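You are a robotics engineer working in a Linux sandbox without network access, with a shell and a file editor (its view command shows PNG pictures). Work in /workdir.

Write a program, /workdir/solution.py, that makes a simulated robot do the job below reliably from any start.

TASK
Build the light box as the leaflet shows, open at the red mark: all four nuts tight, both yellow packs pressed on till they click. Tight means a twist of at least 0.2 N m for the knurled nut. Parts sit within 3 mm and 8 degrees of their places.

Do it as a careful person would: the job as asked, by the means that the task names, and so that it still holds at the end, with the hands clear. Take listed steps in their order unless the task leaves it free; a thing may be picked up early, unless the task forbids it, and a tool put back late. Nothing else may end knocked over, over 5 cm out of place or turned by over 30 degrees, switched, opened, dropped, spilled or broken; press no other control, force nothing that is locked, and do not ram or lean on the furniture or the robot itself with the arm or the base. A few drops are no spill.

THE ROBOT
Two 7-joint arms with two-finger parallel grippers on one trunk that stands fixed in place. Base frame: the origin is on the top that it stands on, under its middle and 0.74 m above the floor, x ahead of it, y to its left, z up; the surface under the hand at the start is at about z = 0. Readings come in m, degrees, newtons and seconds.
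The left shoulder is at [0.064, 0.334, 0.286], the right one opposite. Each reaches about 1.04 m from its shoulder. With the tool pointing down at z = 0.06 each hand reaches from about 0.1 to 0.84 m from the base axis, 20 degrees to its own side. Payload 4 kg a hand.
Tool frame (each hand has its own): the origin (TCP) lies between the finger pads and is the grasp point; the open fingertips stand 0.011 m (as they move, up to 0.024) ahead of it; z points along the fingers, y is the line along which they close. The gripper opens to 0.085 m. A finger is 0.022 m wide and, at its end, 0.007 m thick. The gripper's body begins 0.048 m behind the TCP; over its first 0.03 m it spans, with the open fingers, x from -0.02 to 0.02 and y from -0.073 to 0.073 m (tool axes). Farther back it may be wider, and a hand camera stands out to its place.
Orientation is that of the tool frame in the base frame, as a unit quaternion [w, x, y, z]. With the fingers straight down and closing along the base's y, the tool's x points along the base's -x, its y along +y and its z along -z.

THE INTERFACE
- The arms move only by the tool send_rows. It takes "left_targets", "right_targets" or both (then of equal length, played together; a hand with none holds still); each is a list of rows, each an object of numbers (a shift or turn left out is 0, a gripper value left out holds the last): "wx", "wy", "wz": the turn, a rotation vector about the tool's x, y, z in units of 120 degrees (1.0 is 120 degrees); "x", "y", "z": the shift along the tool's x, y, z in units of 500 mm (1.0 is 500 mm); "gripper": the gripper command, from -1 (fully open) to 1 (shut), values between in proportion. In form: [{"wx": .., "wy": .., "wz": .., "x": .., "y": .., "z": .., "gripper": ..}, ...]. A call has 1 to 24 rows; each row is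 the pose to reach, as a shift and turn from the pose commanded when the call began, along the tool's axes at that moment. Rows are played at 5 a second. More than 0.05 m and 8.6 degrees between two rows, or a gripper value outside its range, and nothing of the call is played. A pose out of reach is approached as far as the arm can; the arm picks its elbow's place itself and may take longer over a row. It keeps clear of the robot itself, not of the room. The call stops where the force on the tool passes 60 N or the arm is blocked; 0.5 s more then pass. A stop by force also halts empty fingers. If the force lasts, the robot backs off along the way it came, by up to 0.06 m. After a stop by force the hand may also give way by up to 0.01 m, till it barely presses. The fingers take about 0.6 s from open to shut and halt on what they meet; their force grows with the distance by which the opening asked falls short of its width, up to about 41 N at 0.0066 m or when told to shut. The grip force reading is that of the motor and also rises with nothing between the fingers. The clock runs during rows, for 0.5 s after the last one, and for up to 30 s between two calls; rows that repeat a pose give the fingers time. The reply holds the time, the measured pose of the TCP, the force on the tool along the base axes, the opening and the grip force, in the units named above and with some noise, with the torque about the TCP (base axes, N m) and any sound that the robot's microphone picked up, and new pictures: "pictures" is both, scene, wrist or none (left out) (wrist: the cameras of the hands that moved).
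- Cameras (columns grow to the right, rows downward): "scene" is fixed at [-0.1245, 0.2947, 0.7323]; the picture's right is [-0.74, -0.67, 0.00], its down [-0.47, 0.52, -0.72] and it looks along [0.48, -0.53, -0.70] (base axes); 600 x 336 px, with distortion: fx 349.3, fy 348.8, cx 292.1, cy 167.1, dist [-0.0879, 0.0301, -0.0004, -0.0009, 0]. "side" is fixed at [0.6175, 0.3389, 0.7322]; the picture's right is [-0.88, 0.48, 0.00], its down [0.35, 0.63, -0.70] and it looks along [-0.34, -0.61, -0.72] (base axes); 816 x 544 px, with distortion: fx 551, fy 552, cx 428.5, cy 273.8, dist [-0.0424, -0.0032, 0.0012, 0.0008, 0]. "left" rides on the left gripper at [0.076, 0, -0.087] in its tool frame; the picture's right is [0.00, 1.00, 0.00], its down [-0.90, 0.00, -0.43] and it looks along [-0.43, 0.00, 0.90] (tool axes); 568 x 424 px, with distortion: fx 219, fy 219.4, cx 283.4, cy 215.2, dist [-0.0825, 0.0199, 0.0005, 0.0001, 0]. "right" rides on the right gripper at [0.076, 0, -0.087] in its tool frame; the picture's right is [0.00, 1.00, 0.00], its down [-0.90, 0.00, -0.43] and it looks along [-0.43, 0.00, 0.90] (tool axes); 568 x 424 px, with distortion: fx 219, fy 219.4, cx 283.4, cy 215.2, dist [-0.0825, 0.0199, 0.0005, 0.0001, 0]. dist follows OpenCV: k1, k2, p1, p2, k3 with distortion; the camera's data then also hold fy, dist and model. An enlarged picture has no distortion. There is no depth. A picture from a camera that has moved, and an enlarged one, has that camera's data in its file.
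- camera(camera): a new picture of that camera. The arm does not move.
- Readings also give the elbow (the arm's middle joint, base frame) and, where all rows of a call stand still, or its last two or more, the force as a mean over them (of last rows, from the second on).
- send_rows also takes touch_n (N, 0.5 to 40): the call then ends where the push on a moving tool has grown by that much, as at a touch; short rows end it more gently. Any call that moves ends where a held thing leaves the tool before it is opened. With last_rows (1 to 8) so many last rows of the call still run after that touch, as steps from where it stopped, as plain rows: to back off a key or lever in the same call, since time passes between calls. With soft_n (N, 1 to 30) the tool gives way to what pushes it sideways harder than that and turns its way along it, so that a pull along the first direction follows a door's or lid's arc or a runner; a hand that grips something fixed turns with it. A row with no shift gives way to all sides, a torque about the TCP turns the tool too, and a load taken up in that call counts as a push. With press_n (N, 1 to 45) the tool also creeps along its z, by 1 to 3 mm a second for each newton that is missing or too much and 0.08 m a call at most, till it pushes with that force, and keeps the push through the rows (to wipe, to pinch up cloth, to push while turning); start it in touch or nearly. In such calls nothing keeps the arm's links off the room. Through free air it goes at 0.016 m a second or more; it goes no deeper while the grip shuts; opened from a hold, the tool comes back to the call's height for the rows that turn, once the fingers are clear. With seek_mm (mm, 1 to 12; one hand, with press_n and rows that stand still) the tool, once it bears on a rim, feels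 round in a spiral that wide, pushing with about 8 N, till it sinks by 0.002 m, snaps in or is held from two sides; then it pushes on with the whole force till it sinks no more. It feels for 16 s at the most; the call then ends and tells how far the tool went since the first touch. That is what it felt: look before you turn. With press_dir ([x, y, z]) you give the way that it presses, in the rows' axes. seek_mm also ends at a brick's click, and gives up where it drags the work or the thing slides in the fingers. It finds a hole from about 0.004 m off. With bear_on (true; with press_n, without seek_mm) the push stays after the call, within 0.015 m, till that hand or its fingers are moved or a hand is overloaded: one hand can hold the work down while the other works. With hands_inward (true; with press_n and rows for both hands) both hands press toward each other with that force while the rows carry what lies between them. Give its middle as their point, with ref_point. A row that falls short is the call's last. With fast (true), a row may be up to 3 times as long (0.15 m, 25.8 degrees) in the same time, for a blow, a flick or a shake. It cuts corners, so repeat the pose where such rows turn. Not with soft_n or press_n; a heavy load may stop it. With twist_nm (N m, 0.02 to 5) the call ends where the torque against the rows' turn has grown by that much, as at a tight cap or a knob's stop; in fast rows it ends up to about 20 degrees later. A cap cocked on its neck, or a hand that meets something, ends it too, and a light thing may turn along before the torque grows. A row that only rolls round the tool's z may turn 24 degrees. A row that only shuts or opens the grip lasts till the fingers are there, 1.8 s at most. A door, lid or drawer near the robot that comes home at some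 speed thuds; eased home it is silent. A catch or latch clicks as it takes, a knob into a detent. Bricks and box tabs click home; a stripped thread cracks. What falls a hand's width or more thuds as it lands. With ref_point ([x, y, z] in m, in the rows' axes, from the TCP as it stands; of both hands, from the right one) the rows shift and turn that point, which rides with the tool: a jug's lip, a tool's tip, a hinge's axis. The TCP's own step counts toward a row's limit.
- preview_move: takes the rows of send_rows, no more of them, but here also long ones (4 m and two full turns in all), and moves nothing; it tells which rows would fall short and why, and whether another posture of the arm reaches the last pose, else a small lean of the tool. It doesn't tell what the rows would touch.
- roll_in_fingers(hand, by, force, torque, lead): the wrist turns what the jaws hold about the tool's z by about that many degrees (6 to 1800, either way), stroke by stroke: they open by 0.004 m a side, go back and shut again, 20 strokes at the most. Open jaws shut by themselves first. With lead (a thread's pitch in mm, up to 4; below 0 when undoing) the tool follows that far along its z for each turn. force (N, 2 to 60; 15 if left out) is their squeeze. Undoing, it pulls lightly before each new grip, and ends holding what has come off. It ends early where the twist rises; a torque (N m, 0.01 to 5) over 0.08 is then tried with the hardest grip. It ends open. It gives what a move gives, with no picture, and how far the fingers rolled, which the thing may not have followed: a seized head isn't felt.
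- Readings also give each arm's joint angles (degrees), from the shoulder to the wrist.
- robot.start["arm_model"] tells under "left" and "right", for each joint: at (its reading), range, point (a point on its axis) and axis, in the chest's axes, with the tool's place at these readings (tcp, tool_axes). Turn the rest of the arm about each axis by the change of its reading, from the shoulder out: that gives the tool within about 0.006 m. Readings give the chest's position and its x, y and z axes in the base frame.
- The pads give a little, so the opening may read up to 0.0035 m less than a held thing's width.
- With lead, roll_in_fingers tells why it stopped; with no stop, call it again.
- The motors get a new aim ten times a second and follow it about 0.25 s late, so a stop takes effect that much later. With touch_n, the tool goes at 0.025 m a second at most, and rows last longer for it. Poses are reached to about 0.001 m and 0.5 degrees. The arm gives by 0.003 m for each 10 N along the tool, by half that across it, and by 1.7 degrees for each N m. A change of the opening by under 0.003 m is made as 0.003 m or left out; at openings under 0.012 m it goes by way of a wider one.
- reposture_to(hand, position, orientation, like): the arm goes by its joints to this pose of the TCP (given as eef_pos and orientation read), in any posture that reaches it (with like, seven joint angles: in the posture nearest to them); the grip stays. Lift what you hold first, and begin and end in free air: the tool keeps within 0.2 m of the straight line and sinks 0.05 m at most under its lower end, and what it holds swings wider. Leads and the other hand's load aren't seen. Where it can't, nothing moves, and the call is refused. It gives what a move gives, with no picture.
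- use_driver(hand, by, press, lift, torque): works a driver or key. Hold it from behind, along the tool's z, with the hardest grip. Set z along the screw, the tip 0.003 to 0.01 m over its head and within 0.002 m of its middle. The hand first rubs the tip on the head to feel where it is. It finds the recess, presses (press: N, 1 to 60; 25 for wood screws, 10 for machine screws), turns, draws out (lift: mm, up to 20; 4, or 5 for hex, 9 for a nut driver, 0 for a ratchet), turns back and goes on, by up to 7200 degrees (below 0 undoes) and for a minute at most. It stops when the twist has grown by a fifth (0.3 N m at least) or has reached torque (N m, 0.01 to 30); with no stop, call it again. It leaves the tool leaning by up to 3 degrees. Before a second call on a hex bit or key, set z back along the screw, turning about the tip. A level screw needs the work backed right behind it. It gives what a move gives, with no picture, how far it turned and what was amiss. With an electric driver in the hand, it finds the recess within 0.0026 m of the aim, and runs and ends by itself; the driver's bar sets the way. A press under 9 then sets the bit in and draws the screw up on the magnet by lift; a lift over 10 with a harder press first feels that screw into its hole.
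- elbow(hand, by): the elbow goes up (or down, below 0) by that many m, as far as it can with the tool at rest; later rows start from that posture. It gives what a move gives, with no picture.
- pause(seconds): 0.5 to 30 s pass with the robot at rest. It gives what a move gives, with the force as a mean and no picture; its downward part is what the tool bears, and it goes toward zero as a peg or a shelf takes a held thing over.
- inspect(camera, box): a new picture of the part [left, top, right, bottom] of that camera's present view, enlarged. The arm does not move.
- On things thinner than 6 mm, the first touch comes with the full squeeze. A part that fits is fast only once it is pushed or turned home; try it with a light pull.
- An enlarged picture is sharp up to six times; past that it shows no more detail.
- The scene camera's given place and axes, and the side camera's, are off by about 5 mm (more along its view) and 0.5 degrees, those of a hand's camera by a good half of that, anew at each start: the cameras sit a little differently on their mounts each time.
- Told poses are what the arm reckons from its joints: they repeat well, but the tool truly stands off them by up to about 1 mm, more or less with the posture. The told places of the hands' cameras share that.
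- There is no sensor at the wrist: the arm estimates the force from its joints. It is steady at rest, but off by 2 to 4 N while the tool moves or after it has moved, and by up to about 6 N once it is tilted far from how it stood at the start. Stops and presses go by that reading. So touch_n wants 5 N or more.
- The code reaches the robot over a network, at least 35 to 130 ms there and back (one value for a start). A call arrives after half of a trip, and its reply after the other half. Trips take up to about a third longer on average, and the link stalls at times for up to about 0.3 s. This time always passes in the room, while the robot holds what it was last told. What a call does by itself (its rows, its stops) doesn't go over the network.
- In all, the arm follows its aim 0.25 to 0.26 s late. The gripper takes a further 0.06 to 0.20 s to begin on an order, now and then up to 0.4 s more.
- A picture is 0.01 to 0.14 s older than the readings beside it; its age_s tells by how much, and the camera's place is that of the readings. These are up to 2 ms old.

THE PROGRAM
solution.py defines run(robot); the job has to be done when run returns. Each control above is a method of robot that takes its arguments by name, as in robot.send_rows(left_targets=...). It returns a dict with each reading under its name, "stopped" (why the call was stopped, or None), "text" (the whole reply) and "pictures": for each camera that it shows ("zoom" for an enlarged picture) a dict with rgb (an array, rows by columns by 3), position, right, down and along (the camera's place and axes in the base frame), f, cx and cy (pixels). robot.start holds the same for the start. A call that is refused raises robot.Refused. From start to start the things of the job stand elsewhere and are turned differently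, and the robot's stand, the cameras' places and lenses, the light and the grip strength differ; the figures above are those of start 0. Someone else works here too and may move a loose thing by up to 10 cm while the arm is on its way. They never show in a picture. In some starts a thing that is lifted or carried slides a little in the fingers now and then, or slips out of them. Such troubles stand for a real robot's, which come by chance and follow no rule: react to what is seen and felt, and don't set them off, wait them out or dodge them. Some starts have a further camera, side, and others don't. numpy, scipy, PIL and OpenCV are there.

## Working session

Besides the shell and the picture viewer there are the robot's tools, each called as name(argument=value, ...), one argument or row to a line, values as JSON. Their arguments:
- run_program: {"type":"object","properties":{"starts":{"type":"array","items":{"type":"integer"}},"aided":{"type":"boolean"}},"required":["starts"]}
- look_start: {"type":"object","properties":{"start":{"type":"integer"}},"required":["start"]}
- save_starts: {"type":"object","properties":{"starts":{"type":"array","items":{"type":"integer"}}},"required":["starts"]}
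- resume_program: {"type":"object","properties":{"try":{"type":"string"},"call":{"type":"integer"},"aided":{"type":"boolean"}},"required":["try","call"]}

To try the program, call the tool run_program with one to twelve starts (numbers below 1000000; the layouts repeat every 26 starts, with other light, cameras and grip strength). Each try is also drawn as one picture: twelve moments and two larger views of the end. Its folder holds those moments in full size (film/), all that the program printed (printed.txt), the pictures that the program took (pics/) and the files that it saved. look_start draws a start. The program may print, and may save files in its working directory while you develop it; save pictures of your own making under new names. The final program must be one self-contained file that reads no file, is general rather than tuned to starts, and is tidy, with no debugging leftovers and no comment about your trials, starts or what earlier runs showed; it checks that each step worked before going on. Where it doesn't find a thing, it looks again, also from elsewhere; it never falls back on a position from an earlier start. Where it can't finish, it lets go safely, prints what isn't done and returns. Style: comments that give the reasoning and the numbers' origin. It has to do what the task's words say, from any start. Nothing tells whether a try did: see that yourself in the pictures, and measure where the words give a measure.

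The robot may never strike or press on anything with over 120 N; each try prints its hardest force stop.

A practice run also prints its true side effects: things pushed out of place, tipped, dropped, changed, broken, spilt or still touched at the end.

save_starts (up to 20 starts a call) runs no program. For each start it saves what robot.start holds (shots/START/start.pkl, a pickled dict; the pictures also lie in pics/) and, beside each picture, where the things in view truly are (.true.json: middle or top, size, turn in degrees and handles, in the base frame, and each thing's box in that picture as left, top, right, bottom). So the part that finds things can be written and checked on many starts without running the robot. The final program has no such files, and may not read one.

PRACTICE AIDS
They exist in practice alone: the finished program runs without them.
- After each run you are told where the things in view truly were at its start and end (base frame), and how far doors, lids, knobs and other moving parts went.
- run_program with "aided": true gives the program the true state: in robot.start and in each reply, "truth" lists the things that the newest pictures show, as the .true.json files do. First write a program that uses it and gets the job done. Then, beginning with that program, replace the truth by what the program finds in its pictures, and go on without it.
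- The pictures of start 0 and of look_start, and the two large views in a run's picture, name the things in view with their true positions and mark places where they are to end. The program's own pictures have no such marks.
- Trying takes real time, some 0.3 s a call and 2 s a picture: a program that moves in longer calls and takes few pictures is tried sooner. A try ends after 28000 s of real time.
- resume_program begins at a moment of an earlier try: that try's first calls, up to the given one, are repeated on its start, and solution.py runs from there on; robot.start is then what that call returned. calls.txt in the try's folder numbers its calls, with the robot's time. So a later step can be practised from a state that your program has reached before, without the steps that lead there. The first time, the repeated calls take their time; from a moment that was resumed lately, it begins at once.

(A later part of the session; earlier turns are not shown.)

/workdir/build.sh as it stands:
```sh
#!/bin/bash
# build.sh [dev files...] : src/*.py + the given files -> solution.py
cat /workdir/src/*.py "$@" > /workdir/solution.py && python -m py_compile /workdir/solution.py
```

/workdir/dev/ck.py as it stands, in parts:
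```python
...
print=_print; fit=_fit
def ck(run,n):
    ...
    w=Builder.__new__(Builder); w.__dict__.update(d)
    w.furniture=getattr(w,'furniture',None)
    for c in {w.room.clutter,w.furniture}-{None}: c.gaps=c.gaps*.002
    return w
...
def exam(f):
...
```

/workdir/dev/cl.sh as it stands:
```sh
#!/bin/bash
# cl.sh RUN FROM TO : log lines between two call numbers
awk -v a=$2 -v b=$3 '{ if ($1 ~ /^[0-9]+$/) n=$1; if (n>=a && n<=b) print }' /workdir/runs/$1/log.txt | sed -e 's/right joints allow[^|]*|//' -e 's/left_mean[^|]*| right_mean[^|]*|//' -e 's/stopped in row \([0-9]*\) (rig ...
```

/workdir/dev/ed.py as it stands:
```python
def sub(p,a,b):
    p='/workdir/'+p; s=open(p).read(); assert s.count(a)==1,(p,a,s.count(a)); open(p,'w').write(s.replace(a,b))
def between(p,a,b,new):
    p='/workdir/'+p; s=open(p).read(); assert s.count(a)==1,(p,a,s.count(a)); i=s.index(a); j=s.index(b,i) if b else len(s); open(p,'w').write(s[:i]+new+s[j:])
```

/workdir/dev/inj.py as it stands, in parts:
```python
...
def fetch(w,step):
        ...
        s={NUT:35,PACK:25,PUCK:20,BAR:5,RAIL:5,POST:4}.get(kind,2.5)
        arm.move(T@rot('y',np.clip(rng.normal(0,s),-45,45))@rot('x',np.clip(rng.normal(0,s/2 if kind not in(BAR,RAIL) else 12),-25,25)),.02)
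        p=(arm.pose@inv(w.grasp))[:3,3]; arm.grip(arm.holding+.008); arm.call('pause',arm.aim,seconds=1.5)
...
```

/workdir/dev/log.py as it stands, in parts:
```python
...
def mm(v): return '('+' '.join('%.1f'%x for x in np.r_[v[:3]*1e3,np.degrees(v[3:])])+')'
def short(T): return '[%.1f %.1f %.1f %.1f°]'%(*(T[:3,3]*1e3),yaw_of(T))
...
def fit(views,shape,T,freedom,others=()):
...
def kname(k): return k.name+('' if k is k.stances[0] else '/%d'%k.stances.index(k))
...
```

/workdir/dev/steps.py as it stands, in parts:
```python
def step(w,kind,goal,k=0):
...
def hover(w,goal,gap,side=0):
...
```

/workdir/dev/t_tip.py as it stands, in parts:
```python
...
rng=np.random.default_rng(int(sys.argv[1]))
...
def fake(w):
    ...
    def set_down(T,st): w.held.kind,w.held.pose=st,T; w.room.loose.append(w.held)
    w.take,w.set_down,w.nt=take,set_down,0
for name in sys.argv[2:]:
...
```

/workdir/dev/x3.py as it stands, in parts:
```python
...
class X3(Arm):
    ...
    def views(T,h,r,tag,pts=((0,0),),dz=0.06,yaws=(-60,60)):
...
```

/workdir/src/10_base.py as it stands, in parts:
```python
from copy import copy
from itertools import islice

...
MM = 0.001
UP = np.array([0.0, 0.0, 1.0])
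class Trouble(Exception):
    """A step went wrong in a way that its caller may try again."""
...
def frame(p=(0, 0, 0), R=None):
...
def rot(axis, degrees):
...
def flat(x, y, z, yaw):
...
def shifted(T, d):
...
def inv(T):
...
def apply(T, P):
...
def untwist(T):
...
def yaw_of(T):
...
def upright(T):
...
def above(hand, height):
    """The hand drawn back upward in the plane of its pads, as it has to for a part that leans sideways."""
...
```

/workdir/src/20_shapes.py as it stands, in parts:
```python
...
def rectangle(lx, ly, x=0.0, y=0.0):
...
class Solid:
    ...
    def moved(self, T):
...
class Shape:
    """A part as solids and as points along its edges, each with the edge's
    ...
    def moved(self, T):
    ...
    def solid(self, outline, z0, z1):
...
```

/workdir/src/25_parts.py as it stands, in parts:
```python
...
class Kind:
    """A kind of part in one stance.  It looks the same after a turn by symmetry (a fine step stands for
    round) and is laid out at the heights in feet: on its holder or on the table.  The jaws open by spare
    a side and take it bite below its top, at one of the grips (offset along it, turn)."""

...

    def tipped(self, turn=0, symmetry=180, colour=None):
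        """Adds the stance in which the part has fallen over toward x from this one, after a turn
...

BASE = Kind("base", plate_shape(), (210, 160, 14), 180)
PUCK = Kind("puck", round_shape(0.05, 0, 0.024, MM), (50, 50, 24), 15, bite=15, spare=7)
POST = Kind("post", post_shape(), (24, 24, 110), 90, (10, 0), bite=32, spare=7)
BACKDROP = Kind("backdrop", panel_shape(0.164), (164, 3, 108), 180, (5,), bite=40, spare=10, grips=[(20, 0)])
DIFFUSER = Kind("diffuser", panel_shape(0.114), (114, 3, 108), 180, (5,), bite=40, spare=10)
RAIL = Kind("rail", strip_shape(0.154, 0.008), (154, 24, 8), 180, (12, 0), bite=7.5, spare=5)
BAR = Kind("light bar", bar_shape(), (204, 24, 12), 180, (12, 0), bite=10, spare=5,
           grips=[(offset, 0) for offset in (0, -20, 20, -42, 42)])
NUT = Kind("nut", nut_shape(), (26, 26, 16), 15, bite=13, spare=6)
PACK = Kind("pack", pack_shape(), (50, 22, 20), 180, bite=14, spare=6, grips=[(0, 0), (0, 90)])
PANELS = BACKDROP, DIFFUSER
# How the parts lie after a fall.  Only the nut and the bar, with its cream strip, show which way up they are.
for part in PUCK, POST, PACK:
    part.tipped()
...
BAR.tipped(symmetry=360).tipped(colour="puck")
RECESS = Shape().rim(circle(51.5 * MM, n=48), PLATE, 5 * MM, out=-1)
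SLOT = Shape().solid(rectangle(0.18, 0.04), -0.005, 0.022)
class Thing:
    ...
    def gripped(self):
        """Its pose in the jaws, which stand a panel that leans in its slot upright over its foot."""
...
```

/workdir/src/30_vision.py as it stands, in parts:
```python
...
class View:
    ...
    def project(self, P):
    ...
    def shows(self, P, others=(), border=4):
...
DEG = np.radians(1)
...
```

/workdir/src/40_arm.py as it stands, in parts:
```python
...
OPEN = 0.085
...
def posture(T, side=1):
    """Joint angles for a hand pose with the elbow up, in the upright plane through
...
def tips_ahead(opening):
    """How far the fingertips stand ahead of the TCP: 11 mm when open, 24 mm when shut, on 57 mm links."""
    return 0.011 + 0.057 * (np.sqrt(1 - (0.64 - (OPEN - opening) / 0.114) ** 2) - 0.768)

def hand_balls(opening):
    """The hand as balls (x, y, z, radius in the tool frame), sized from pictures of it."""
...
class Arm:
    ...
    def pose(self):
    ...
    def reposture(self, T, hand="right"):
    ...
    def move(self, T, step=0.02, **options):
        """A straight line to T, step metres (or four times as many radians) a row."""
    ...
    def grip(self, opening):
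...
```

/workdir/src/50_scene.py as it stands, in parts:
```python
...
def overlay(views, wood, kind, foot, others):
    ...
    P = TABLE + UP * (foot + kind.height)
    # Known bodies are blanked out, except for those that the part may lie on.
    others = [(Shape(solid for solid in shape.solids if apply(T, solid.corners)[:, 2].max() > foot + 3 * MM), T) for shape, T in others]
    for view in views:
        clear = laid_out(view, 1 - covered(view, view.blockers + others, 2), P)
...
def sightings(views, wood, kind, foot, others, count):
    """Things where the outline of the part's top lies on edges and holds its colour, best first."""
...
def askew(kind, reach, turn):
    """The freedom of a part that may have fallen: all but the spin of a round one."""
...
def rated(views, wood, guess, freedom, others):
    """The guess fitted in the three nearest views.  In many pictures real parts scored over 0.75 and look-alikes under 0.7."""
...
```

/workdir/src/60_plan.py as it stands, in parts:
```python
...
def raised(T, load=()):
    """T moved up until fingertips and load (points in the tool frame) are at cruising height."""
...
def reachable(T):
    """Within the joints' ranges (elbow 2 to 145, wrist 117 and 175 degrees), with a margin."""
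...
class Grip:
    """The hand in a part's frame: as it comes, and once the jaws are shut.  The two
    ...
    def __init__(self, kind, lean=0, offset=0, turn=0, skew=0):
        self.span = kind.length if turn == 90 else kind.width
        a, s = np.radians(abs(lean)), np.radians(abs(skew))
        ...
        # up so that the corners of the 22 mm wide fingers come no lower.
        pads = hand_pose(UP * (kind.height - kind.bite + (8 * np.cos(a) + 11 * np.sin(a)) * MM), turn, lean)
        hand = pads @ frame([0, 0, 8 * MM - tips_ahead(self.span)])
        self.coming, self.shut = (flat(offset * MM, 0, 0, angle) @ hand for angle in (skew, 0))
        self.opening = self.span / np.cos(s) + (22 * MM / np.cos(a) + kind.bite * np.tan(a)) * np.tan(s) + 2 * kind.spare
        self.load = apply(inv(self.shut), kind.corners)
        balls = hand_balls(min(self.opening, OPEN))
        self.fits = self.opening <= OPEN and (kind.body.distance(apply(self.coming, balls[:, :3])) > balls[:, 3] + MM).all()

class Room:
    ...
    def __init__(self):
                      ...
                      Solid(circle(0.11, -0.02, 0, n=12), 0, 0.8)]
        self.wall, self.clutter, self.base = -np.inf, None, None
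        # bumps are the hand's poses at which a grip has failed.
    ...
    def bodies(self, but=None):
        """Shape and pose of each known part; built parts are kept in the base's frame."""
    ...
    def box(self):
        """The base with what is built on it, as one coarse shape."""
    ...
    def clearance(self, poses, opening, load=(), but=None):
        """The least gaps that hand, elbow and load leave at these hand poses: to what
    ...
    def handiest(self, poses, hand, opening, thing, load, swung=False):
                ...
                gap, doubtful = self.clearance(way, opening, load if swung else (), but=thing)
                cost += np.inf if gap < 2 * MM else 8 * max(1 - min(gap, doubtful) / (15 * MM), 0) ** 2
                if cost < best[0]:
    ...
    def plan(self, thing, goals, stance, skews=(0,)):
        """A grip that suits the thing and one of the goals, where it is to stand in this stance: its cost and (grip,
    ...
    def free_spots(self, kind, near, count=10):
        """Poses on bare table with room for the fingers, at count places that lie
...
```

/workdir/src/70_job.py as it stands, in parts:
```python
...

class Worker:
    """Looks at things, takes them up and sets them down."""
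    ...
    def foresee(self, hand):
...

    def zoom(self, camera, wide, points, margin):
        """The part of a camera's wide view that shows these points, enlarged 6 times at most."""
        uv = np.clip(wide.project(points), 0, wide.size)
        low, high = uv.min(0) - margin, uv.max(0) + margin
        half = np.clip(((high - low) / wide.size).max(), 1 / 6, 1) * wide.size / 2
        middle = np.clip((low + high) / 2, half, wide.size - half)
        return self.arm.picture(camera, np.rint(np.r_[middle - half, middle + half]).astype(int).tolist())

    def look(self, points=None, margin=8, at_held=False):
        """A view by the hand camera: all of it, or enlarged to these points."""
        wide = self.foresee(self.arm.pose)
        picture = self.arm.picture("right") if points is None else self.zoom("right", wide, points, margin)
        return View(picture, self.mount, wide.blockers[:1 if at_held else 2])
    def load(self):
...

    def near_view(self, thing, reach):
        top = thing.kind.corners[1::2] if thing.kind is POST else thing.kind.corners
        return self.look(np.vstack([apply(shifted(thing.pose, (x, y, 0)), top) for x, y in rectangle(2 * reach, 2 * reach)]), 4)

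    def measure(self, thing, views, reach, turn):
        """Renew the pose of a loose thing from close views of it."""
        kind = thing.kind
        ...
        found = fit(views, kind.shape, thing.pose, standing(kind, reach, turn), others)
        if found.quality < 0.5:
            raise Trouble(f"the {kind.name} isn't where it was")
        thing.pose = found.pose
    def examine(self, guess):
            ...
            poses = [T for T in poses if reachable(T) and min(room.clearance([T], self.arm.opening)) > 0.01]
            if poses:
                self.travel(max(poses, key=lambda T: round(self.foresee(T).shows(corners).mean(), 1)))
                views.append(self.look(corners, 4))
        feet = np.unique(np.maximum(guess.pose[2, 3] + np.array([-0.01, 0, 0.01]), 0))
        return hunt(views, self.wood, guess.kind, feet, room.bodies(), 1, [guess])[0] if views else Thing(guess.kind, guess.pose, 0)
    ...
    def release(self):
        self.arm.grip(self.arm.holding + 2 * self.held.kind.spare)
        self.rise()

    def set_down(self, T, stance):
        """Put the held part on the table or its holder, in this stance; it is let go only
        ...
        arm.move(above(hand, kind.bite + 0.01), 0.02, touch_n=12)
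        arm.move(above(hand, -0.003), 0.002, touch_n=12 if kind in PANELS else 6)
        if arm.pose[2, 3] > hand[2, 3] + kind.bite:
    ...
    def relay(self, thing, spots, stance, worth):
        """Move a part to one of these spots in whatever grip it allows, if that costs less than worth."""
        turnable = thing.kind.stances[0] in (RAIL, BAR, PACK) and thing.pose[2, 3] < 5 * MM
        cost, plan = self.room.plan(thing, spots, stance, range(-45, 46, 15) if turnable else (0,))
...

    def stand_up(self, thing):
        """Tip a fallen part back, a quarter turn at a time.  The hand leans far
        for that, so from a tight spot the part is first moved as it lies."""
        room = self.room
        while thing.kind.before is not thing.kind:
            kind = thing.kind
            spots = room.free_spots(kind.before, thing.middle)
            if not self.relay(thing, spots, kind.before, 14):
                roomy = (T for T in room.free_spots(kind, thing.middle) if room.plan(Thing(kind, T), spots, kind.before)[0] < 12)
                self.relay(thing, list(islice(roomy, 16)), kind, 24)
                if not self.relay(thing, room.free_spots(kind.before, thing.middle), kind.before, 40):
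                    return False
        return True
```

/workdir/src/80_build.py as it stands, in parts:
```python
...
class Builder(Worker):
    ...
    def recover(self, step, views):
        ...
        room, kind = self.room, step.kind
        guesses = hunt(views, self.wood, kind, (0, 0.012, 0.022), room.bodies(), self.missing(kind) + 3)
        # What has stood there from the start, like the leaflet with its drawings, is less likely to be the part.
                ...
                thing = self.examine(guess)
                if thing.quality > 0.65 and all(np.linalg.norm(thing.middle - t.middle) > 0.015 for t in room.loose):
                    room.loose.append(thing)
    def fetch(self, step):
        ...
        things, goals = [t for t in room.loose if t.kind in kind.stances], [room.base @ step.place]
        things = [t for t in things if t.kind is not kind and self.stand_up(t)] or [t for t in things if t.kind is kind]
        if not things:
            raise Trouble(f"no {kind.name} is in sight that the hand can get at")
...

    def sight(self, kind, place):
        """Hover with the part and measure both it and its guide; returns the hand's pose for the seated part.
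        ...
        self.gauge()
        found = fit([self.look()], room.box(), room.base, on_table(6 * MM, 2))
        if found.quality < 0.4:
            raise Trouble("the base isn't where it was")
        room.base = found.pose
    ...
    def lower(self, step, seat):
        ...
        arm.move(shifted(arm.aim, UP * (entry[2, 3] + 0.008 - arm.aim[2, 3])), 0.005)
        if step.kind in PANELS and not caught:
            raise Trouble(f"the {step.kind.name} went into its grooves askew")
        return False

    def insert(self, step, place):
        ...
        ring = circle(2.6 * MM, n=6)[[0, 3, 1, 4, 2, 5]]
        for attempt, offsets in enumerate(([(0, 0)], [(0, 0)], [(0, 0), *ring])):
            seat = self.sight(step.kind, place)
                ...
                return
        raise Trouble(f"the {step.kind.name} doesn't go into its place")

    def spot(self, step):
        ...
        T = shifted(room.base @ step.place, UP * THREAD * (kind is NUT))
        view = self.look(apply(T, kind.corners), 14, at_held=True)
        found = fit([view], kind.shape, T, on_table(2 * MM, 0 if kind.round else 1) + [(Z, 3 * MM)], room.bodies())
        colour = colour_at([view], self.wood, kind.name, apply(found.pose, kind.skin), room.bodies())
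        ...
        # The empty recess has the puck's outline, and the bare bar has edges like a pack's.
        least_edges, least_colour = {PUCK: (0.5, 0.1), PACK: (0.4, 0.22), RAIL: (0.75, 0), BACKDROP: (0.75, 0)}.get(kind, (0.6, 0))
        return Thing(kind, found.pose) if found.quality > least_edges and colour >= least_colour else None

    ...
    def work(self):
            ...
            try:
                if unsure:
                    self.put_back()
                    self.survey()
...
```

```bash
cd /workdir && cat > dev/t_exam.py <<'E'
exec(open('/workdir/dev/ck.py').read())
def shrink(v,pxmm,p):
    k=min(1,pxmm/(v.focal[0]/np.linalg.norm(v.pose[:3,3]-p)*MM)); v=copy(v)
    size=np.int32(np.rint(v.size*k)); kk=size/v.size
    v.rgb=cv2.resize(v.rgb,tuple(size.tolist()),interpolation=cv2.INTER_AREA); v.focal=v.focal*kk; v.centre=(v.centre+.5)*kk-.5; v.size=size; v._slopes={}
    return v
if __name__=='__main__':
  for f in sys.argv[1:]:
    vs,wood,g,others,truth=exam(f'runs/{f}.pkl'); out=[]
    for pxmm in (99,3,2):
        v2=[shrink(v,pxmm,g.middle) for v in vs]
        feet=np.unique(np.maximum(g.pose[2,3]+np.array([-.01,0,.01]),0))
        gs=[g]+[t for st in g.kind.stances for t in sorted([t for foot in feet for t in sightings(v2,wood,st,foot,others,1)],key=lambda t:-t.quality)[:3]]
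        r=[rated(v2,wood,t,askew(t.kind,7*MM,10),others) for t in gs]
        b={}
        for t in sorted(r,key=lambda t:-t.quality): b.setdefault(kname(t.kind),t.quality)
        out.append(' '.join('%s %.2f'%x for x in b.items()))
    print(f[9:],'%.1f'%(vs[0].focal[0]/np.linalg.norm(vs[0].pose[:3,3]-g.middle)*MM),*out,sep=' | ',flush=True)
E
A="031_start14/exam105 031_start14/exam108 031_start14/exam128 031_start14/exam131 031_start11/exam141 031_start7/exam124 031_start7/exam152 031_start14/exam137 031_start14/exam117"
B="031_start7/exam5 031_start7/exam10 031_start5/exam15 031_start8/exam6 030_start2/exam18 030_start9/exam38 030_start1/exam21 031_start5/exam102 031_start7/exam197"
python dev/t_exam.py $A > /tmp/a.txt 2>&1 & python dev/t_exam.py $B > /tmp/b.txt 2>&1; wait; cat /tmp/a.txt /tmp/b.txt
```

```text
14/exam105 | 4.0 | nut 0.63 nut/2 0.37 nut/1 0.29 | nut 0.60 nut/2 0.38 nut/1 0.29 | nut 0.69 nut/2 0.45 nut/1 0.41
14/exam108 | 4.1 | nut 0.69 nut/2 0.40 nut/1 0.30 | nut 0.70 nut/2 0.40 nut/1 0.30 | nut 0.81 nut/2 0.47 nut/1 0.41
14/exam128 | 3.8 | nut/2 0.74 nut 0.50 nut/1 0.26 | nut/2 0.76 nut 0.55 nut/1 0.29 | nut/2 0.91 nut 0.65 nut/1 0.44
14/exam131 | 4.1 | nut 0.48 nut/2 0.29 nut/1 0.27 | nut 0.49 nut/1 0.31 nut/2 0.30 | nut 0.44 nut/1 0.32 nut/2 0.31
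11/exam141 | 4.0 | nut/2 0.79 nut 0.66 nut/1 0.45 | nut/2 0.79 nut 0.68 nut/1 0.46 | nut/2 0.84 nut 0.68 nut/1 0.51
7/exam124 | 3.8 | nut/2 0.74 nut 0.58 nut/1 0.48 | nut/2 0.73 nut 0.55 nut/1 0.42 | nut/2 0.79 nut 0.69 nut/1 0.50
7/exam152 | 3.5 | nut/1 0.72 nut/2 0.43 nut 0.43 | nut/1 0.67 nut/2 0.42 nut 0.38 | nut/1 0.72 nut/2 0.51 nut 0.45
14/exam137 | 4.0 | nut/1 0.31 nut 0.28 nut/2 0.24 | nut/1 0.34 nut 0.25 nut/2 0.21 | nut/1 0.30 nut 0.27 nut/2 0.24
14/exam117 | 4.4 | nut 0.33 nut/1 0.32 nut/2 0.28 | nut 0.35 nut/1 0.30 nut/2 0.23 | nut 0.39 nut/1 0.27 nut/2 0.26
7/exam5 | 2.7 | puck 0.74 puck/1 0.31 | puck 0.74 puck/1 0.31 | puck 0.70 puck/1 0.16
7/exam10 | 2.7 | puck 0.73 puck/1 0.25 | puck 0.73 puck/1 0.25 | puck 0.78 puck/1 0.18
5/exam15 | 2.8 | puck 0.68 puck/1 0.28 | puck 0.68 puck/1 0.28 | puck 0.70 puck/1 0.27
8/exam6 | 2.7 | puck/1 0.82 puck 0.21 | puck/1 0.82 puck 0.21 | puck/1 0.94 puck 0.18
2/exam18 | 2.1 | post/1 0.73 post 0.35 | post/1 0.73 post 0.35 | post/1 0.76 post 0.34
9/exam38 | 2.8 | post/1 0.49 post 0.16 | post/1 0.49 post 0.16 | post/1 0.49 post 0.17
1/exam21 | 2.9 | puck 0.39 puck/1 0.39 | puck 0.39 puck/1 0.39 | puck/1 0.40 puck 0.35
5/exam102 | 1.6 | rail 0.55 | rail 0.55 | rail 0.52
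7/exam197 | 3.6 | pack 0.95 pack/2 0.78 pack/1 0.30 | pack 0.97 pack/2 0.84 pack/1 0.30 | pack 0.97 pack/2 0.91 pack/1 0.28
```

```bash
cd /workdir && dev/cl.sh 031_start7 874 900 170 | grep -v "^ *FIT" | head -40; echo; dev/cl.sh 031_start14 478 494 170 | cut -c1-170
```

```text
875 send 3 touch_n=8 t 2816.5 p 316.8 -456.3 48.8 F [-1.4, 0.9, 2.8] w 33.6 0.0  
876 send 5 touch_n=8 t 2818.1 p 317.0 -456.4 29.3 F [-1.8, 0.4, 3.1] w 33.6 0.1  
877 send 1 grip 1.00 t 2819.3 p 316.9 -456.3 29.4 F [-1.8, 0.3, 3.1] w 22.0 43.5  
878 send 4  t 2820.7 p 317.2 -456.4 60.3 F [0.0, -0.7, 0.8] w 22.0 44.3  
879 send 9  t 2823.1 p 317.0 -456.2 221.0 F [-0.1, -0.6, 1.4] w 22.0 43.5  
880 send 1 grip 0.29 t 2824.1 p 317.1 -456.2 220.9 F [-0.1, -0.7, 2.8] w 30.8 0.1  heard: thud
881 paus 0 seconds=1.5 t 2826.2 p 317.1 -456.2 220.8 F [-0.1, -0.4, 2.8] w 30.8 0.0  
CHECKPOINT 881 DROPPED
PRINT pack: INJECTED rise (300.8 -452.9 196.7)
882 repo 0  t 2827.4 p 317.1 -456.2 220.8 F [0.0, -0.5, 2.8] w 30.8 0.0  
883 repo 0  t 2829.1 p 430.2 -410.8 350.5 F [-2.1, -0.6, 0.6] w 30.8 0.0  
885 repo 0  t 2832.0 p 429.4 -140.3 350.0 F [-0.9, -2.0, 2.3] w 30.8 0.1  
887 repo 0  t 2834.2 p 399.6 65.5 349.5 F [-1.1, 2.1, 2.5] w 30.8 0.1  
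889 repo 0  t 2836.2 p 199.3 65.5 350.6 F [-1.4, 0.4, 3.2] w 30.8 0.0  
891 repo 0  t 2838.3 p 200.2 -141.3 349.9 F [-1.4, 1.5, 2.0] w 30.8 0.1  
893 repo 0  t 2843.4 p 199.3 -410.5 350.0 F [-1.6, 0.2, 0.1] w 30.8 0.1  
HUNT pack/2 q 0.97 (136.6 -510.6 10.2) tilt 3; pack/1 q 0.94 (426.0 351.4 46.1) tilt 3; pack/1 q 0.78 (431.2 320.4 55.9) tilt 6; pack q 0.69 (405.6 393.9 12.8) tilt 30; p
896 repo 0  t 2865.3 p 383.0 -211.8 260.3 F [-2.0, 0.2, 1.6] w 30.8 0.0  
897 repo 0  t 2871.6 p 254.4 -480.3 221.8 F [-1.5, 0.4, 1.6] w 30.8 0.1  
PRINT pack: the arm found no free way
899 repo 0  t 2873.1 p 254.6 -480.2 221.9 F [-1.2, 0.4, 1.8] w 30.8 0.1  
900 repo 0  t 2878.2 p 474.7 -396.4 350.4 F [-2.4, 1.2, 0.4] w 30.8 0.1  

478 repo 0  t 993.6 p 193.3 -484.4 224.9 F [-1.0, 1.0, -1.3] w 34.3 0.1  
EXAMINE [120, 121, 122] nut/1 q 0.60 (332.3 -388.9 45.7) tilt 11 -> nut q 0.57 (296.0 -317.5 21.8) tilt 4
SURVEY base [415.7 -223.9 0.0 -98.6°] wall -0.648 mount (-1.7 -0.5 1.4 -0.2 -0.0 -0.0) pack[192.2 -515.0 0.0 12.4°] nut[254.4 -564.3 0.0 0.0°] nut[286.0 -384.7 0.0 0.0°] 
CHECKPOINT 479 STEP 12 nut
  PLAN nut (254.4 -564.3 8.0) cost 3.5
  PLAN nut (286.0 -384.7 8.0) cost 3.7
  PLAN nut (288.0 -313.5 7.6) cost 10.1
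TAKE nut [254.4 -564.3 0.0 15.0°] lean -0 at (0.0 0.0 26.8) turn 0 0
480 send 1 grip 0.11 t 1005.7 p 193.3 -484.3 224.8 F [-1.0, 0.9, -1.3] w 38.5 0.1  
481 repo 0  t 1007.9 p 254.1 -564.8 219.0 F [-1.9, 1.4, -1.1] w 38.5 0.1  
  FIT 123 measure pic 482 q 0.96 n 112 (-1.7 -0.2 0.0 0.0 0.0 0.0)
483 send 1  t 1008.8 p 253.2 -565.2 219.0 F [-2.1, 0.8, -1.1] w 38.5 0.0  
484 send 8 touch_n=12 t 1015.3 p 252.6 -565.1 69.8 F [-2.7, -0.2, -0.2] w 38.5 0.1  
  FIT 124 measure pic 485 q 0.82 n 112 (-0.4 0.4 0.0 0.0 0.0 0.0)
486 send 3 touch_n=8 t 1017.1 p 252.1 -564.7 44.7 F [-2.4, 0.5, -0.5] w 38.5 0.1  
487 send 5 touch_n=8 t 1018.7 p 252.0 -564.8 26.8 F [-1.8, 0.2, -1.2] w 38.5 0.2  
488 send 1 grip 1.00 t 1019.9 p 251.9 -564.7 26.7 F [-1.9, 0.3, -1.1] w 26.8 40.2  
489 send 4  t 1021.2 p 252.1 -564.7 57.1 F [-1.7, -0.9, -2.6] w 26.8 40.7  
490 send 8  t 1022.5 p 254.6 -554.9 83.0 F [-0.8, 0.8, -1.3] w 26.8 40.9 stopped in row 4 (right hand): the arm was blocked (forearm on something outside); the com the ri
491 send 1 grip 0.20 t 1023.5 p 254.7 -554.4 83.1 F [-2.2, 0.3, -0.6] w 33.7 0.0  
492 paus 0 seconds=1.5 t 1025.5 p 254.6 -554.0 82.9 F [-2.2, 0.4, -0.6] w 33.7 0.0  
493 send 10  t 1027.6 p 253.5 -553.4 169.2 F [-1.0, 0.4, -0.9] w 33.7 0.0 stopped in row 8 (right hand): the arm was blocked; the commanded pose is now the measured the r
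PRINT nut: the hand was stopped on its way up
494 repo 0  t 1028.7 p 253.6 -553.1 168.8 F [-1.0, 0.4, -0.9] w 33.7 0.0  
```

```bash
cd /workdir && ls runs/031_start7/ck | sort -n | tail -3; ls runs/031_start15/ck | sort -n | tail -2; cat > /tmp/t.py <<'E'
exec(open('/workdir/dev/ck.py').read()); say=lambda *a:None
def why(room,t,g,S,swung=False):
    low=S@g.coming; high=raised(low,g.load); q=posture(low)
    way=[above(low, z) for z in np.arange(0, high[2, 3] - low[2, 3] + 0.02, 0.02)]
    return reachable(low),reachable(high),np.round(np.array(room.clearance(way,g.opening,but=t))*1e3),np.round(np.array(room.clearance(way[:1],g.opening,but=t))*1e3),np.round(q),np.round(posture(high))
last=lambda r:max(int(f[:-4]) for f in os.listdir(f'runs/{r}/ck'))
w=ck('031_start7',last('031_start7')); room=w.room; t=[t for t in room.loose if t.kind is PACK][-1]; print(short(t.pose),room.wall)
for turn in (0,90):
  for skew in range(-45,46,15):
    for lean in (36,48):
      g=Grip(PACK,lean,0,turn,skew)
      for a in (0,180):
        S=t.pose@rot('z',a); y=yaw_of(S@g.coming)
        if g.fits and 10<y<60: print(turn,skew,lean,round(y),*why(room,t,g,S))
w=ck('031_start15',last('031_start15')); room=w.room; t=[t for t in room.loose if t.kind is DIFFUSER and t.pose[2,2]<.99][0]
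print(short(t.pose),t.pose,*[kname(o.kind)+short(o.pose) for o in room.loose[:3]])
for lean in (-24,-12,0,12,24):
    g=Grip(DIFFUSER,lean)
    for a in (0,180): print(lean,a,*why(room,t,g,t.gripped@rot('z',a)))
E
python /tmp/t.py
```

```text
1049.pkl
1063.pkl
1077.pkl
343.pkl
357.pkl
[137.6 -510.6 0.7 12.9°] -0.5459999999999999
0 0 36 14 True True [-27. -32.] [-23. -32.] [-28.  42.   0. 135.  37.  38.   5.] [-28.  11.   0. 124.  23.  75.  30.]
0 0 48 14 True True [-24. -32.] [-21. -26.] [-23.  51.   0. 127.  33.  50.   3.] [-23.  20.   0. 122.  25.  81.  22.]
0 15 36 29 True True [-12. -20.] [ -9. -20.] [-21.  42.   0. 141.  52.  33.  -3.] [-21.   6.   0. 130.  27.  72.  34.]
0 15 48 29 True True [-7. -8.] [-4. -8.] [-14.  51.   0. 134.  44.  44.  -3.] [-14.  16.   0. 128.  30.  77.  24.]
0 30 36 43 False True [2. 3.] [3. 3.] [-14.  43.   0. 148.  73.  30. -18.] [-14.   1.   0. 135.  31.  69.  39.]
0 30 48 44 True True [1. 2.] [2. 8.] [ -4.  52.   0. 142.  59.  39. -15.] [ -4.  11.   0. 135.  34.  73.  26.]
0 45 36 58 False True [6. 2.] [6. 2.] [ -7.  47.   0. 157. -79. -32. 137.] [ -7.  -5.   0. 141.  35.  66.  45.]
[397.1 237.8 15.4 100.6°] [[-0.18 -0.98 -0.04  0.4 ]
 [ 0.97 -0.18  0.18  0.24]
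 [-0.19 -0.    0.98  0.02]
 [ 0.    0.    0.    1.  ]] diffuser[435.8 253.5 5.0 100.8°] rail[242.9 178.5 12.0 74.8°] rail[189.1 193.1 12.0 74.8°]
-24 0 True True [ 4. 50.] [ 4. 50.] [ 56.  52.   0.  63. -11.  56.  51.] [56. 46.  0. 40. -9. 85. 45.]
-24 180 False False [4. 6.] [4. 6.] [  69.   85.    0.    0.   21.  124. -141.] [  69.   72.    0.    0.   25.  135. -134.]
-12 0 True False [ 5. 54.] [ 5. 54.] [60. 59.  0. 46. -1. 74. 41.] [ 60.  64.   0.   0.  -1. 115.  40.]
-12 180 False False [ 4. 38.] [ 4. 38.] [  66.   82.    0.    0.   14.  116. -141.] [  66.   69.    0.    0.   16.  129. -137.]
0 0 False False [ 4. 54.] [ 4. 54.] [63. 74.  0. 15.  7. 99. 38.] [ 63.  66.   0.   0.   8. 122.  41.]
0 180 False False [ 4. 54.] [ 4. 54.] [  63.   74.    0.   15.    7.   99. -142.] [  63.   66.    0.    0.    8.  122. -139.]
12 0 False False [ 4. 38.] [ 4. 38.] [ 66.  82.   0.   0.  14. 116.  39.] [ 66.  69.   0.   0.  16. 129.  43.]
12 180 True False [ 5. 54.] [ 5. 54.] [  60.   59.    0.   46.   -1.   74. -139.] [  60.   64.    0.    0.   -1.  115. -140.]
24 0 False False [4. 6.] [4. 6.] [ 69.  85.   0.   0.  21. 124.  39.] [ 69.  72.   0.   0.  25. 135.  46.]
24 180 True True [ 4. 50.] [ 4. 50.] [  56.   52.    0.   63.  -11.   56. -129.] [  56.   46.    0.   40.   -9.   85. -135.]
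```

```bash
cd /workdir && grep -h "SPOT build" runs/02[5]*/log.txt runs/03*/log.txt | python -c "
import sys,re,collections,numpy as np
d=collections.defaultdict(list)
for l in sys.stdin:
    m=re.match(r'SPOT build (.*?) \[(.*?)\]',l); d[m[1]].append(list(map(float,m[2].split())))
for k,v in d.items(): v=np.sort(np.array(v),0); print(k,len(v),'q',v[:3,0],'colour',v[:4,1],np.median(v[:,1]))
"; python - <<'E'
exec(open('/workdir/dev/ed.py').read())
between('src/25_parts.py','    def tipped(','BASE = Kind','''    def tipped(self, turn, back, symmetry=180, colour=None):
        """Adds the stance in which the part has fallen over from this one, toward x (turn 0) or y (turn 90).
        tip turns it back by so many degrees: from 45 a part topples onto its broad side by itself."""
        def fall(angle):
            return rot("z", turn) @ rot("y", angle) @ rot("z", -turn)

        size = np.abs(fall(90)[:3, :3] @ self.size) / MM
        T = frame(UP * size[2] * MM / 2) @ fall(90) @ frame(-UP * self.height / 2)
        # At 45 degrees the fingers' corners reach 13.5 mm from the grip, and must clear the table both times.
        # A finger that ends up under a toppling part needs 9.5 mm of it to stick out.
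        offset = max(16 - self.height / MM / 2, self.height / MM / 2 - 30) * (back == 90)
        bite = min(size[2] - (2.5 if back == 90 else 9.5), size[2] / 2 + 11, 40)
        grips = [(offset, turn), (-offset, turn + 180), (0, turn + 90), (0, turn + 270)]
        kind = Kind(self.name, self.shape.moved(T), size, symmetry, (0,), bite, self.spare / MM, grips)
        edge = frame(self.size * [1, 1, 0] / 2)
        kind.stances, kind.before, kind.tip = self.stances, self, edge @ fall(90 - back) @ inv(edge) @ inv(T)
        kind.axis, kind.colour = apply(fall(90), self.axis), colour or self.name
        self.stances.append(kind)
        return kind


''')
between('src/25_parts.py','for part in PUCK, POST','RECESS = ','''PUCK.tipped(0, 45)
POST.tipped(0, 90)
BACKDROP.tipped(90, 90)
DIFFUSER.tipped(90, 90)
RAIL.tipped(90, 45)
BAR.tipped(90, 45, 360)
BAR.tipped(0, 90, 360).tipped(0, 90, colour="puck")
NUT.tipped(0, 45, 360).tipped(0, 90, 15)
PACK.tipped(0, 45)
PACK.tipped(90, 90)
''')
sub('src/25_parts.py','bite=40, spare=10, grips=[(20, 0)])','bite=40, spare=10,\n                grips=[(offset, 0) for offset in (20, 0, 40, -20)])')
sub('src/25_parts.py','(114, 3, 108), 180, (5,), bite=40, spare=10)','(114, 3, 108), 180, (5,), bite=40, spare=10,\n                grips=[(offset, 0) for offset in (0, 15, -15)])')
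sub('src/25_parts.py','at one of the grips (offset along it, turn)."""','at one of the grips (offset toward the camera, turn)."""')
sub('src/60_plan.py','kind.length if turn == 90 else kind.width','kind.length if turn % 180 else kind.width')
sub('src/60_plan.py','11 * np.sin(a)) * MM), turn, lean)','11 * np.sin(a)) * MM), 0, lean)')
sub('src/60_plan.py','(flat(offset * MM, 0, 0, angle) @ hand for','(rot("z", turn) @ flat(offset * MM, 0, 0, angle) @ hand for')
sub('src/60_plan.py','''        self.load = apply(inv(self.shut), kind.corners)
        balls = hand_balls(min(self.opening, OPEN))
''','''        self.load = apply(inv(self.shut), kind.corners)
        balls = hand_balls(self.opening)
''')
sub('src/40_arm.py','(0.64 - (OPEN - opening) / 0.114)','(0.64 - max(OPEN - opening, 0) / 0.114)')
sub('src/60_plan.py','np.inf if gap < 2 * MM else','np.inf if gap < self.least_gap else')
sub('src/60_plan.py','self.wall, self.clutter, self.base = -np.inf, None, None','self.wall, self.clutter, self.base, self.least_gap = -np.inf, None, None, 2 * MM')
sub('src/50_scene.py','''    # Known bodies are blanked out, except for those that the part may lie on.
    others = [(Shape(solid for solid in shape.solids if apply(T, solid.corners)[:, 2].max() > foot + 3 * MM), T) for shape, T in others]
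''','''    # Known bodies are blanked out, except for those of another kind that the part may lie on.
    alike = [stance.shape for stance in kind.stances]
    others = [(Shape(s for s in shape.solids if shape in alike or apply(T, s.corners)[:, 2].max() > foot + 3 * MM), T)
              for shape, T in others]
''')
sub('src/70_job.py','''    def zoom(self, camera, wide, points, margin):
        """The part of a camera's wide view that shows these points, enlarged 6 times at most."""
        uv = np.clip(wide.project(points), 0, wide.size)
        low, high = uv.min(0) - margin, uv.max(0) + margin
        half = np.clip(((high - low) / wide.size).max(), 1 / 6, 1) * wide.size / 2
''','''    def zoom(self, camera, wide, points, margin, pixel=0.0):
        """The part of a camera's wide view that shows these points, enlarged
        6 times at most, and no more than till a pixel there is of this size."""
        uv = np.clip(wide.project(points), 0, wide.size)
        low, high = uv.min(0) - margin, uv.max(0) + margin
        least = pixel * wide.focal[0] / np.linalg.norm(points.mean(0) - wide.pose[:3, 3])
        half = np.clip(max(*(high - low) / wide.size, least), 1 / 6, 1) * wide.size / 2
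''')
sub('src/70_job.py','def look(self, points=None, margin=8, at_held=False):','def look(self, points=None, margin=8, pixel=0.0, at_held=False):')
sub('src/70_job.py','self.zoom("right", wide, points, margin)','self.zoom("right", wide, points, margin, pixel)')
between('src/70_job.py','    def near_view(','    def measure(','''    def near_view(self, thing, reach):
        """Pixels finer than a third of a millimetre would only show where the shapes are a little off."""
        corners = [apply(thing.pose, thing.kind.corners) + (x, y, 0) for x, y in rectangle(2 * reach, 2 * reach)]
        return self.look(np.vstack(corners), 4, MM / 3)

''')
sub('src/70_job.py','if found.quality < 0.5:\n            raise Trouble(f"the {kind.name} isn\'t where','if found.quality < 0.4:\n            raise Trouble(f"the {kind.name} isn\'t where')
between('src/70_job.py','            if poses:\n','        feet = np.unique','''            for T in sorted(poses, key=lambda T: -round(self.foresee(T).shows(corners).mean(), 1))[:4]:
                with suppress(Trouble):
                    self.travel(T)
                    views.append(self.near_view(guess, 0.02))
                    break
''')
sub('src/10_base.py','from copy import copy\n','from contextlib import suppress\nfrom copy import copy\n')
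sub('src/70_job.py','''        self.arm.grip(self.arm.holding + 2 * self.held.kind.spare)
        self.rise()
''','''        self.arm.grip(self.arm.holding + 2 * self.held.kind.spare)
        self.arm.move(above(self.arm.aim, 0.03), 0.01)
        self.rise()
''')
sub('src/70_job.py','arm.move(above(hand, -0.003), 0.002,','arm.move(above(hand, -0.005), 0.002,')
sub('src/70_job.py','thing.kind.stances[0] in (RAIL, BAR, PACK) and thing.pose[2, 3] < 5 * MM','not thing.kind.round and thing.kind.height < 0.06 and thing.pose[2, 3] < 5 * MM')
between('src/70_job.py','    def stand_up(',None,'''    def stand_up(self, thing):
        """Tip a fallen part back, a quarter turn at a time, and see how it then lies; returns it once it
        is upright.  The hand leans far for that, so from a tight spot the part is first moved as it lies."""
        room = self.room
        for _ in range(4):
            kind = thing.kind
            if kind.before is kind:
                return thing
            spots = room.free_spots(kind.before, thing.middle)
            if not self.relay(thing, spots, kind.before, 14):
                roomy = (T for T in room.free_spots(kind, thing.middle) if room.plan(Thing(kind, T), spots, kind.before)[0] < 12)
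                self.relay(thing, list(islice(roomy, 16)), kind, 24)
                if not self.relay(thing, room.free_spots(kind.before, thing.middle), kind.before, 40):
                    return None
            room.loose.remove(thing)
            thing = self.examine(thing)
            if thing.quality < SEEN:
                raise Trouble(f"the {kind.name} isn't where it was set down")
            room.loose.append(thing)
''')
sub('src/70_job.py','''class Worker:''','''# In enlarged views from three sides, parts fitted to 0.6 or better and look-alikes to 0.55 or worse.
SEEN = 0.57


class Worker:''')
sub('src/80_build.py','thing.quality > 0.65 and','thing.quality > SEEN and')
sub('src/80_build.py','(0, 0.012, 0.022), room.bodies()','(0, 0.012, max(0.022, step.place[2, 3])), room.bodies()')
sub('src/80_build.py','''        things = [t for t in things if t.kind is not kind and self.stand_up(t)] or [t for t in things if t.kind is kind]
''','''        things = list(filter(None, [self.stand_up(t) for t in things if t.kind is not kind])) or [t for t in things if t.kind is kind]
''')
between('src/80_build.py','    def sight(','        found = fit([self.look()], room.box()','''    def hover(self, place, points):
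        """Hold the part over its place, no farther back or aside than it takes to see these points past it."""
        room = self.room
        hand = raised(room.base @ place @ self.grasp, self.load())

        def merit(T):
            free = reachable(T) and room.clearance([T], self.arm.opening, self.load())[0] > 5 * MM
            return free, self.foresee(T).shows(points).sum()

        steps = [(0, 0), (12, 0), (25, 0), (40, 0)] + [(back, side) for back in (0, 25) for side in (25, -25, 45, -45)]
        self.travel(max((shifted(hand, upright(hand)[:3, :2] @ [-back, side] * MM) for back, side in steps), key=merit))

    def sight(self, kind, place, again):
        """Measure both the held part and its guide; returns the hand's pose for the seated part.
        One camera sees both from one spot, so most of its error drops out."""
        room = self.room
        shape, at, points, play = self.guide(kind, place)
        self.hover(place, apply(room.base @ at, points))
        self.gauge()
        slide = np.abs(untwist(self.taken @ inv(self.grasp))) > np.repeat([2 * MM, 0.7 * DEG], 3)
        if kind in PANELS and (again or slide.any()):
            self.show()
            self.hover(place, apply(room.base @ at, points))
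''')
sub('src/80_build.py','''        if step.kind in PANELS and not caught:
            raise Trouble(f"the {step.kind.name} went into its grooves askew")
''','')
between('src/80_build.py','        for attempt, offsets in enumerate','        raise Trouble(f"the {step.kind.name} doesn','''        for attempt, (x, y) in enumerate([(0, 0), (0, 0), *ring]):
            if self.lower(step, shifted(self.sight(step.kind, place, attempt > 0), (x, y, 0))):
                return
''')
sub('src/80_build.py','''            try:
                if unsure:''','''            # The hand's shape is drawn a little large, so as a last resort it may seem to graze things.
            self.room.least_gap = 2 * MM if failures < 3 else -3 * MM
            try:
                if unsure:''')
sub('dev/ck.py','w.furniture=getattr','w.room.least_gap=.002; w.furniture=getattr')
E
grep -n "POST else" src/*; python dev/t_tip.py 1 puck/1 rail/1 "light bar/1" > /tmp/a.txt 2>&1 &  python dev/t_tip.py 0 nut/1 pack/1 pack/2 post/1 > /tmp/b.txt 2>&1; wait; cat /tmp/a.txt /tmp/b.txt
```

```text
puck 14 q [0.74 0.84 0.85] colour [0.35 0.39 0.42 0.43] 0.58
post 62 q [0.58 0.81 0.83] colour [0.06 0.28 0.32 0.33] 0.72
backdrop 10 q [0.95 0.95 0.98] colour [0.07 0.11 0.14 0.15] 0.16499999999999998
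diffuser 16 q [0.88 0.89 0.92] colour [0.59 0.61 0.64 0.65] 0.695
rail 15 q [0.93 0.93 0.94] colour [0.26 0.27 0.3  0.31] 0.36
light bar 14 q [0.96 0.97 0.98] colour [0.29 0.45 0.53 0.53] 0.565
nut 17 q [0.54 0.72 0.73] colour [0.06 0.06 0.11 0.11] 0.17
pack 5 q [0.73 0.92 0.94] colour [0.34 0.4  0.57 0.67] 0.57
Traceback (most recent call last):
  File "/workdir/dev/t_tip.py", line 24, in <module>
    ok=w.stand_up(t); out.append(f'{run[9:]}:{w.nt}{"" if ok else "FAIL"}')
  File "<string>", line 1317, in stand_up
  File "<string>", line 1178, in examine
  File "<string>", line 641, in opening
KeyError: 'right_grip_width'
Traceback (most recent call last):
  File "/workdir/dev/t_tip.py", line 24, in <module>
    ok=w.stand_up(t); out.append(f'{run[9:]}:{w.nt}{"" if ok else "FAIL"}')
  File "<string>", line 1317, in stand_up
  File "<string>", line 1178, in examine
  File "<string>", line 641, in opening
KeyError: 'right_grip_width'
```

```bash
cd /workdir && python - <<'E'
exec(open('/workdir/dev/ed.py').read())
sub('src/80_build.py','14, at_held=True)\n        found = fit([view], kind.shape, T, on_table','14, MM / 3, at_held=True)\n        found = fit([view], kind.shape, T, on_table')
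sub('src/80_build.py','RAIL: (0.75, 0), BACKDROP: (0.75, 0)}','RAIL: (0.75, 0),\n                                     BAR: (0.75, 0.1), BACKDROP: (0.75, 0)}')
sub('dev/t_tip.py','w.take,w.set_down,w.nt=take,set_down,0','w.take,w.set_down,w.nt=take,set_down,0; w.examine=lambda t:t')
E
python dev/t_tip.py 1 puck/1 rail/1 "light bar/1" "light bar/3" > /tmp/a.txt 2>&1 &  python dev/t_tip.py 0 nut/1 pack/1 pack/2 post/1 nut/2 > /tmp/b.txt 2>&1; wait; cat /tmp/a.txt /tmp/b.txt
```

```text
puck/1 1:1 10:1 13:1 2:1 3:1 4:1 6:1 9:1 44s
rail/1 1:1 10:1 13:1 2:1 3:1 4:1 6:1 9:1 26s
light bar/1 10:1 2:1 4:2 6:1 9:1 21s
light bar/3 10:4 2:3 4:4 6:2 9:4 30s
nut/1 10:1 2:1 4:1 6:1 9:1 16s
pack/1 10:1 2:1 4:1 6:1 11s
pack/2 10:1 2:2 4:0FAIL [pack/2 [98.0 -593.7 0.0 115.9°] wall -0.70 [(119, 'nut'), (186, 'nut')] spots 18 21 move 1.0 besttip 99.0]
 6:1 15s
post/1 1:2 10:2 13:1 2:2 3:1 4:1 6:2 9:2 21s
nut/2 10:2 2:2 4:2 6:2 9:2 52s
```

```bash
cd /workdir && sed -i 's/PACK.tipped(90, 90)/PACK.tipped(90, 60)/' src/25_parts.py && python dev/t_tip.py 0 pack/2 && cat > dev/x16.py <<'E'

INJ={'puck':1,'post':1,'rail':1,'light bar':1,'nut':2,'pack':1}
E
python - <<'E'
exec(open('/workdir/dev/ed.py').read())
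sub('dev/inj.py',"arm.move(T@rot('y',np.clip(rng.normal(0,s),-45,45))@rot('x',np.clip(rng.normal(0,s/2 if kind not in(BAR,RAIL) else 12),-25,25)),.02)",
"""S=T@rot('y',np.clip(rng.normal(0,s),-45,45))@rot('x',np.clip(rng.normal(0,s/2 if kind not in(BAR,RAIL) else 12),-25,25))
        arm.move(T,.015)
        if reachable(S) and min(w.room.clearance([S],arm.opening,w.load()))>.01: arm.reposture(S)""")
E
./build.sh dev/log.py dev/x16.py dev/inj.py
```

```text
pack/2 10:1 2:1 4:1 6:1 4s
```

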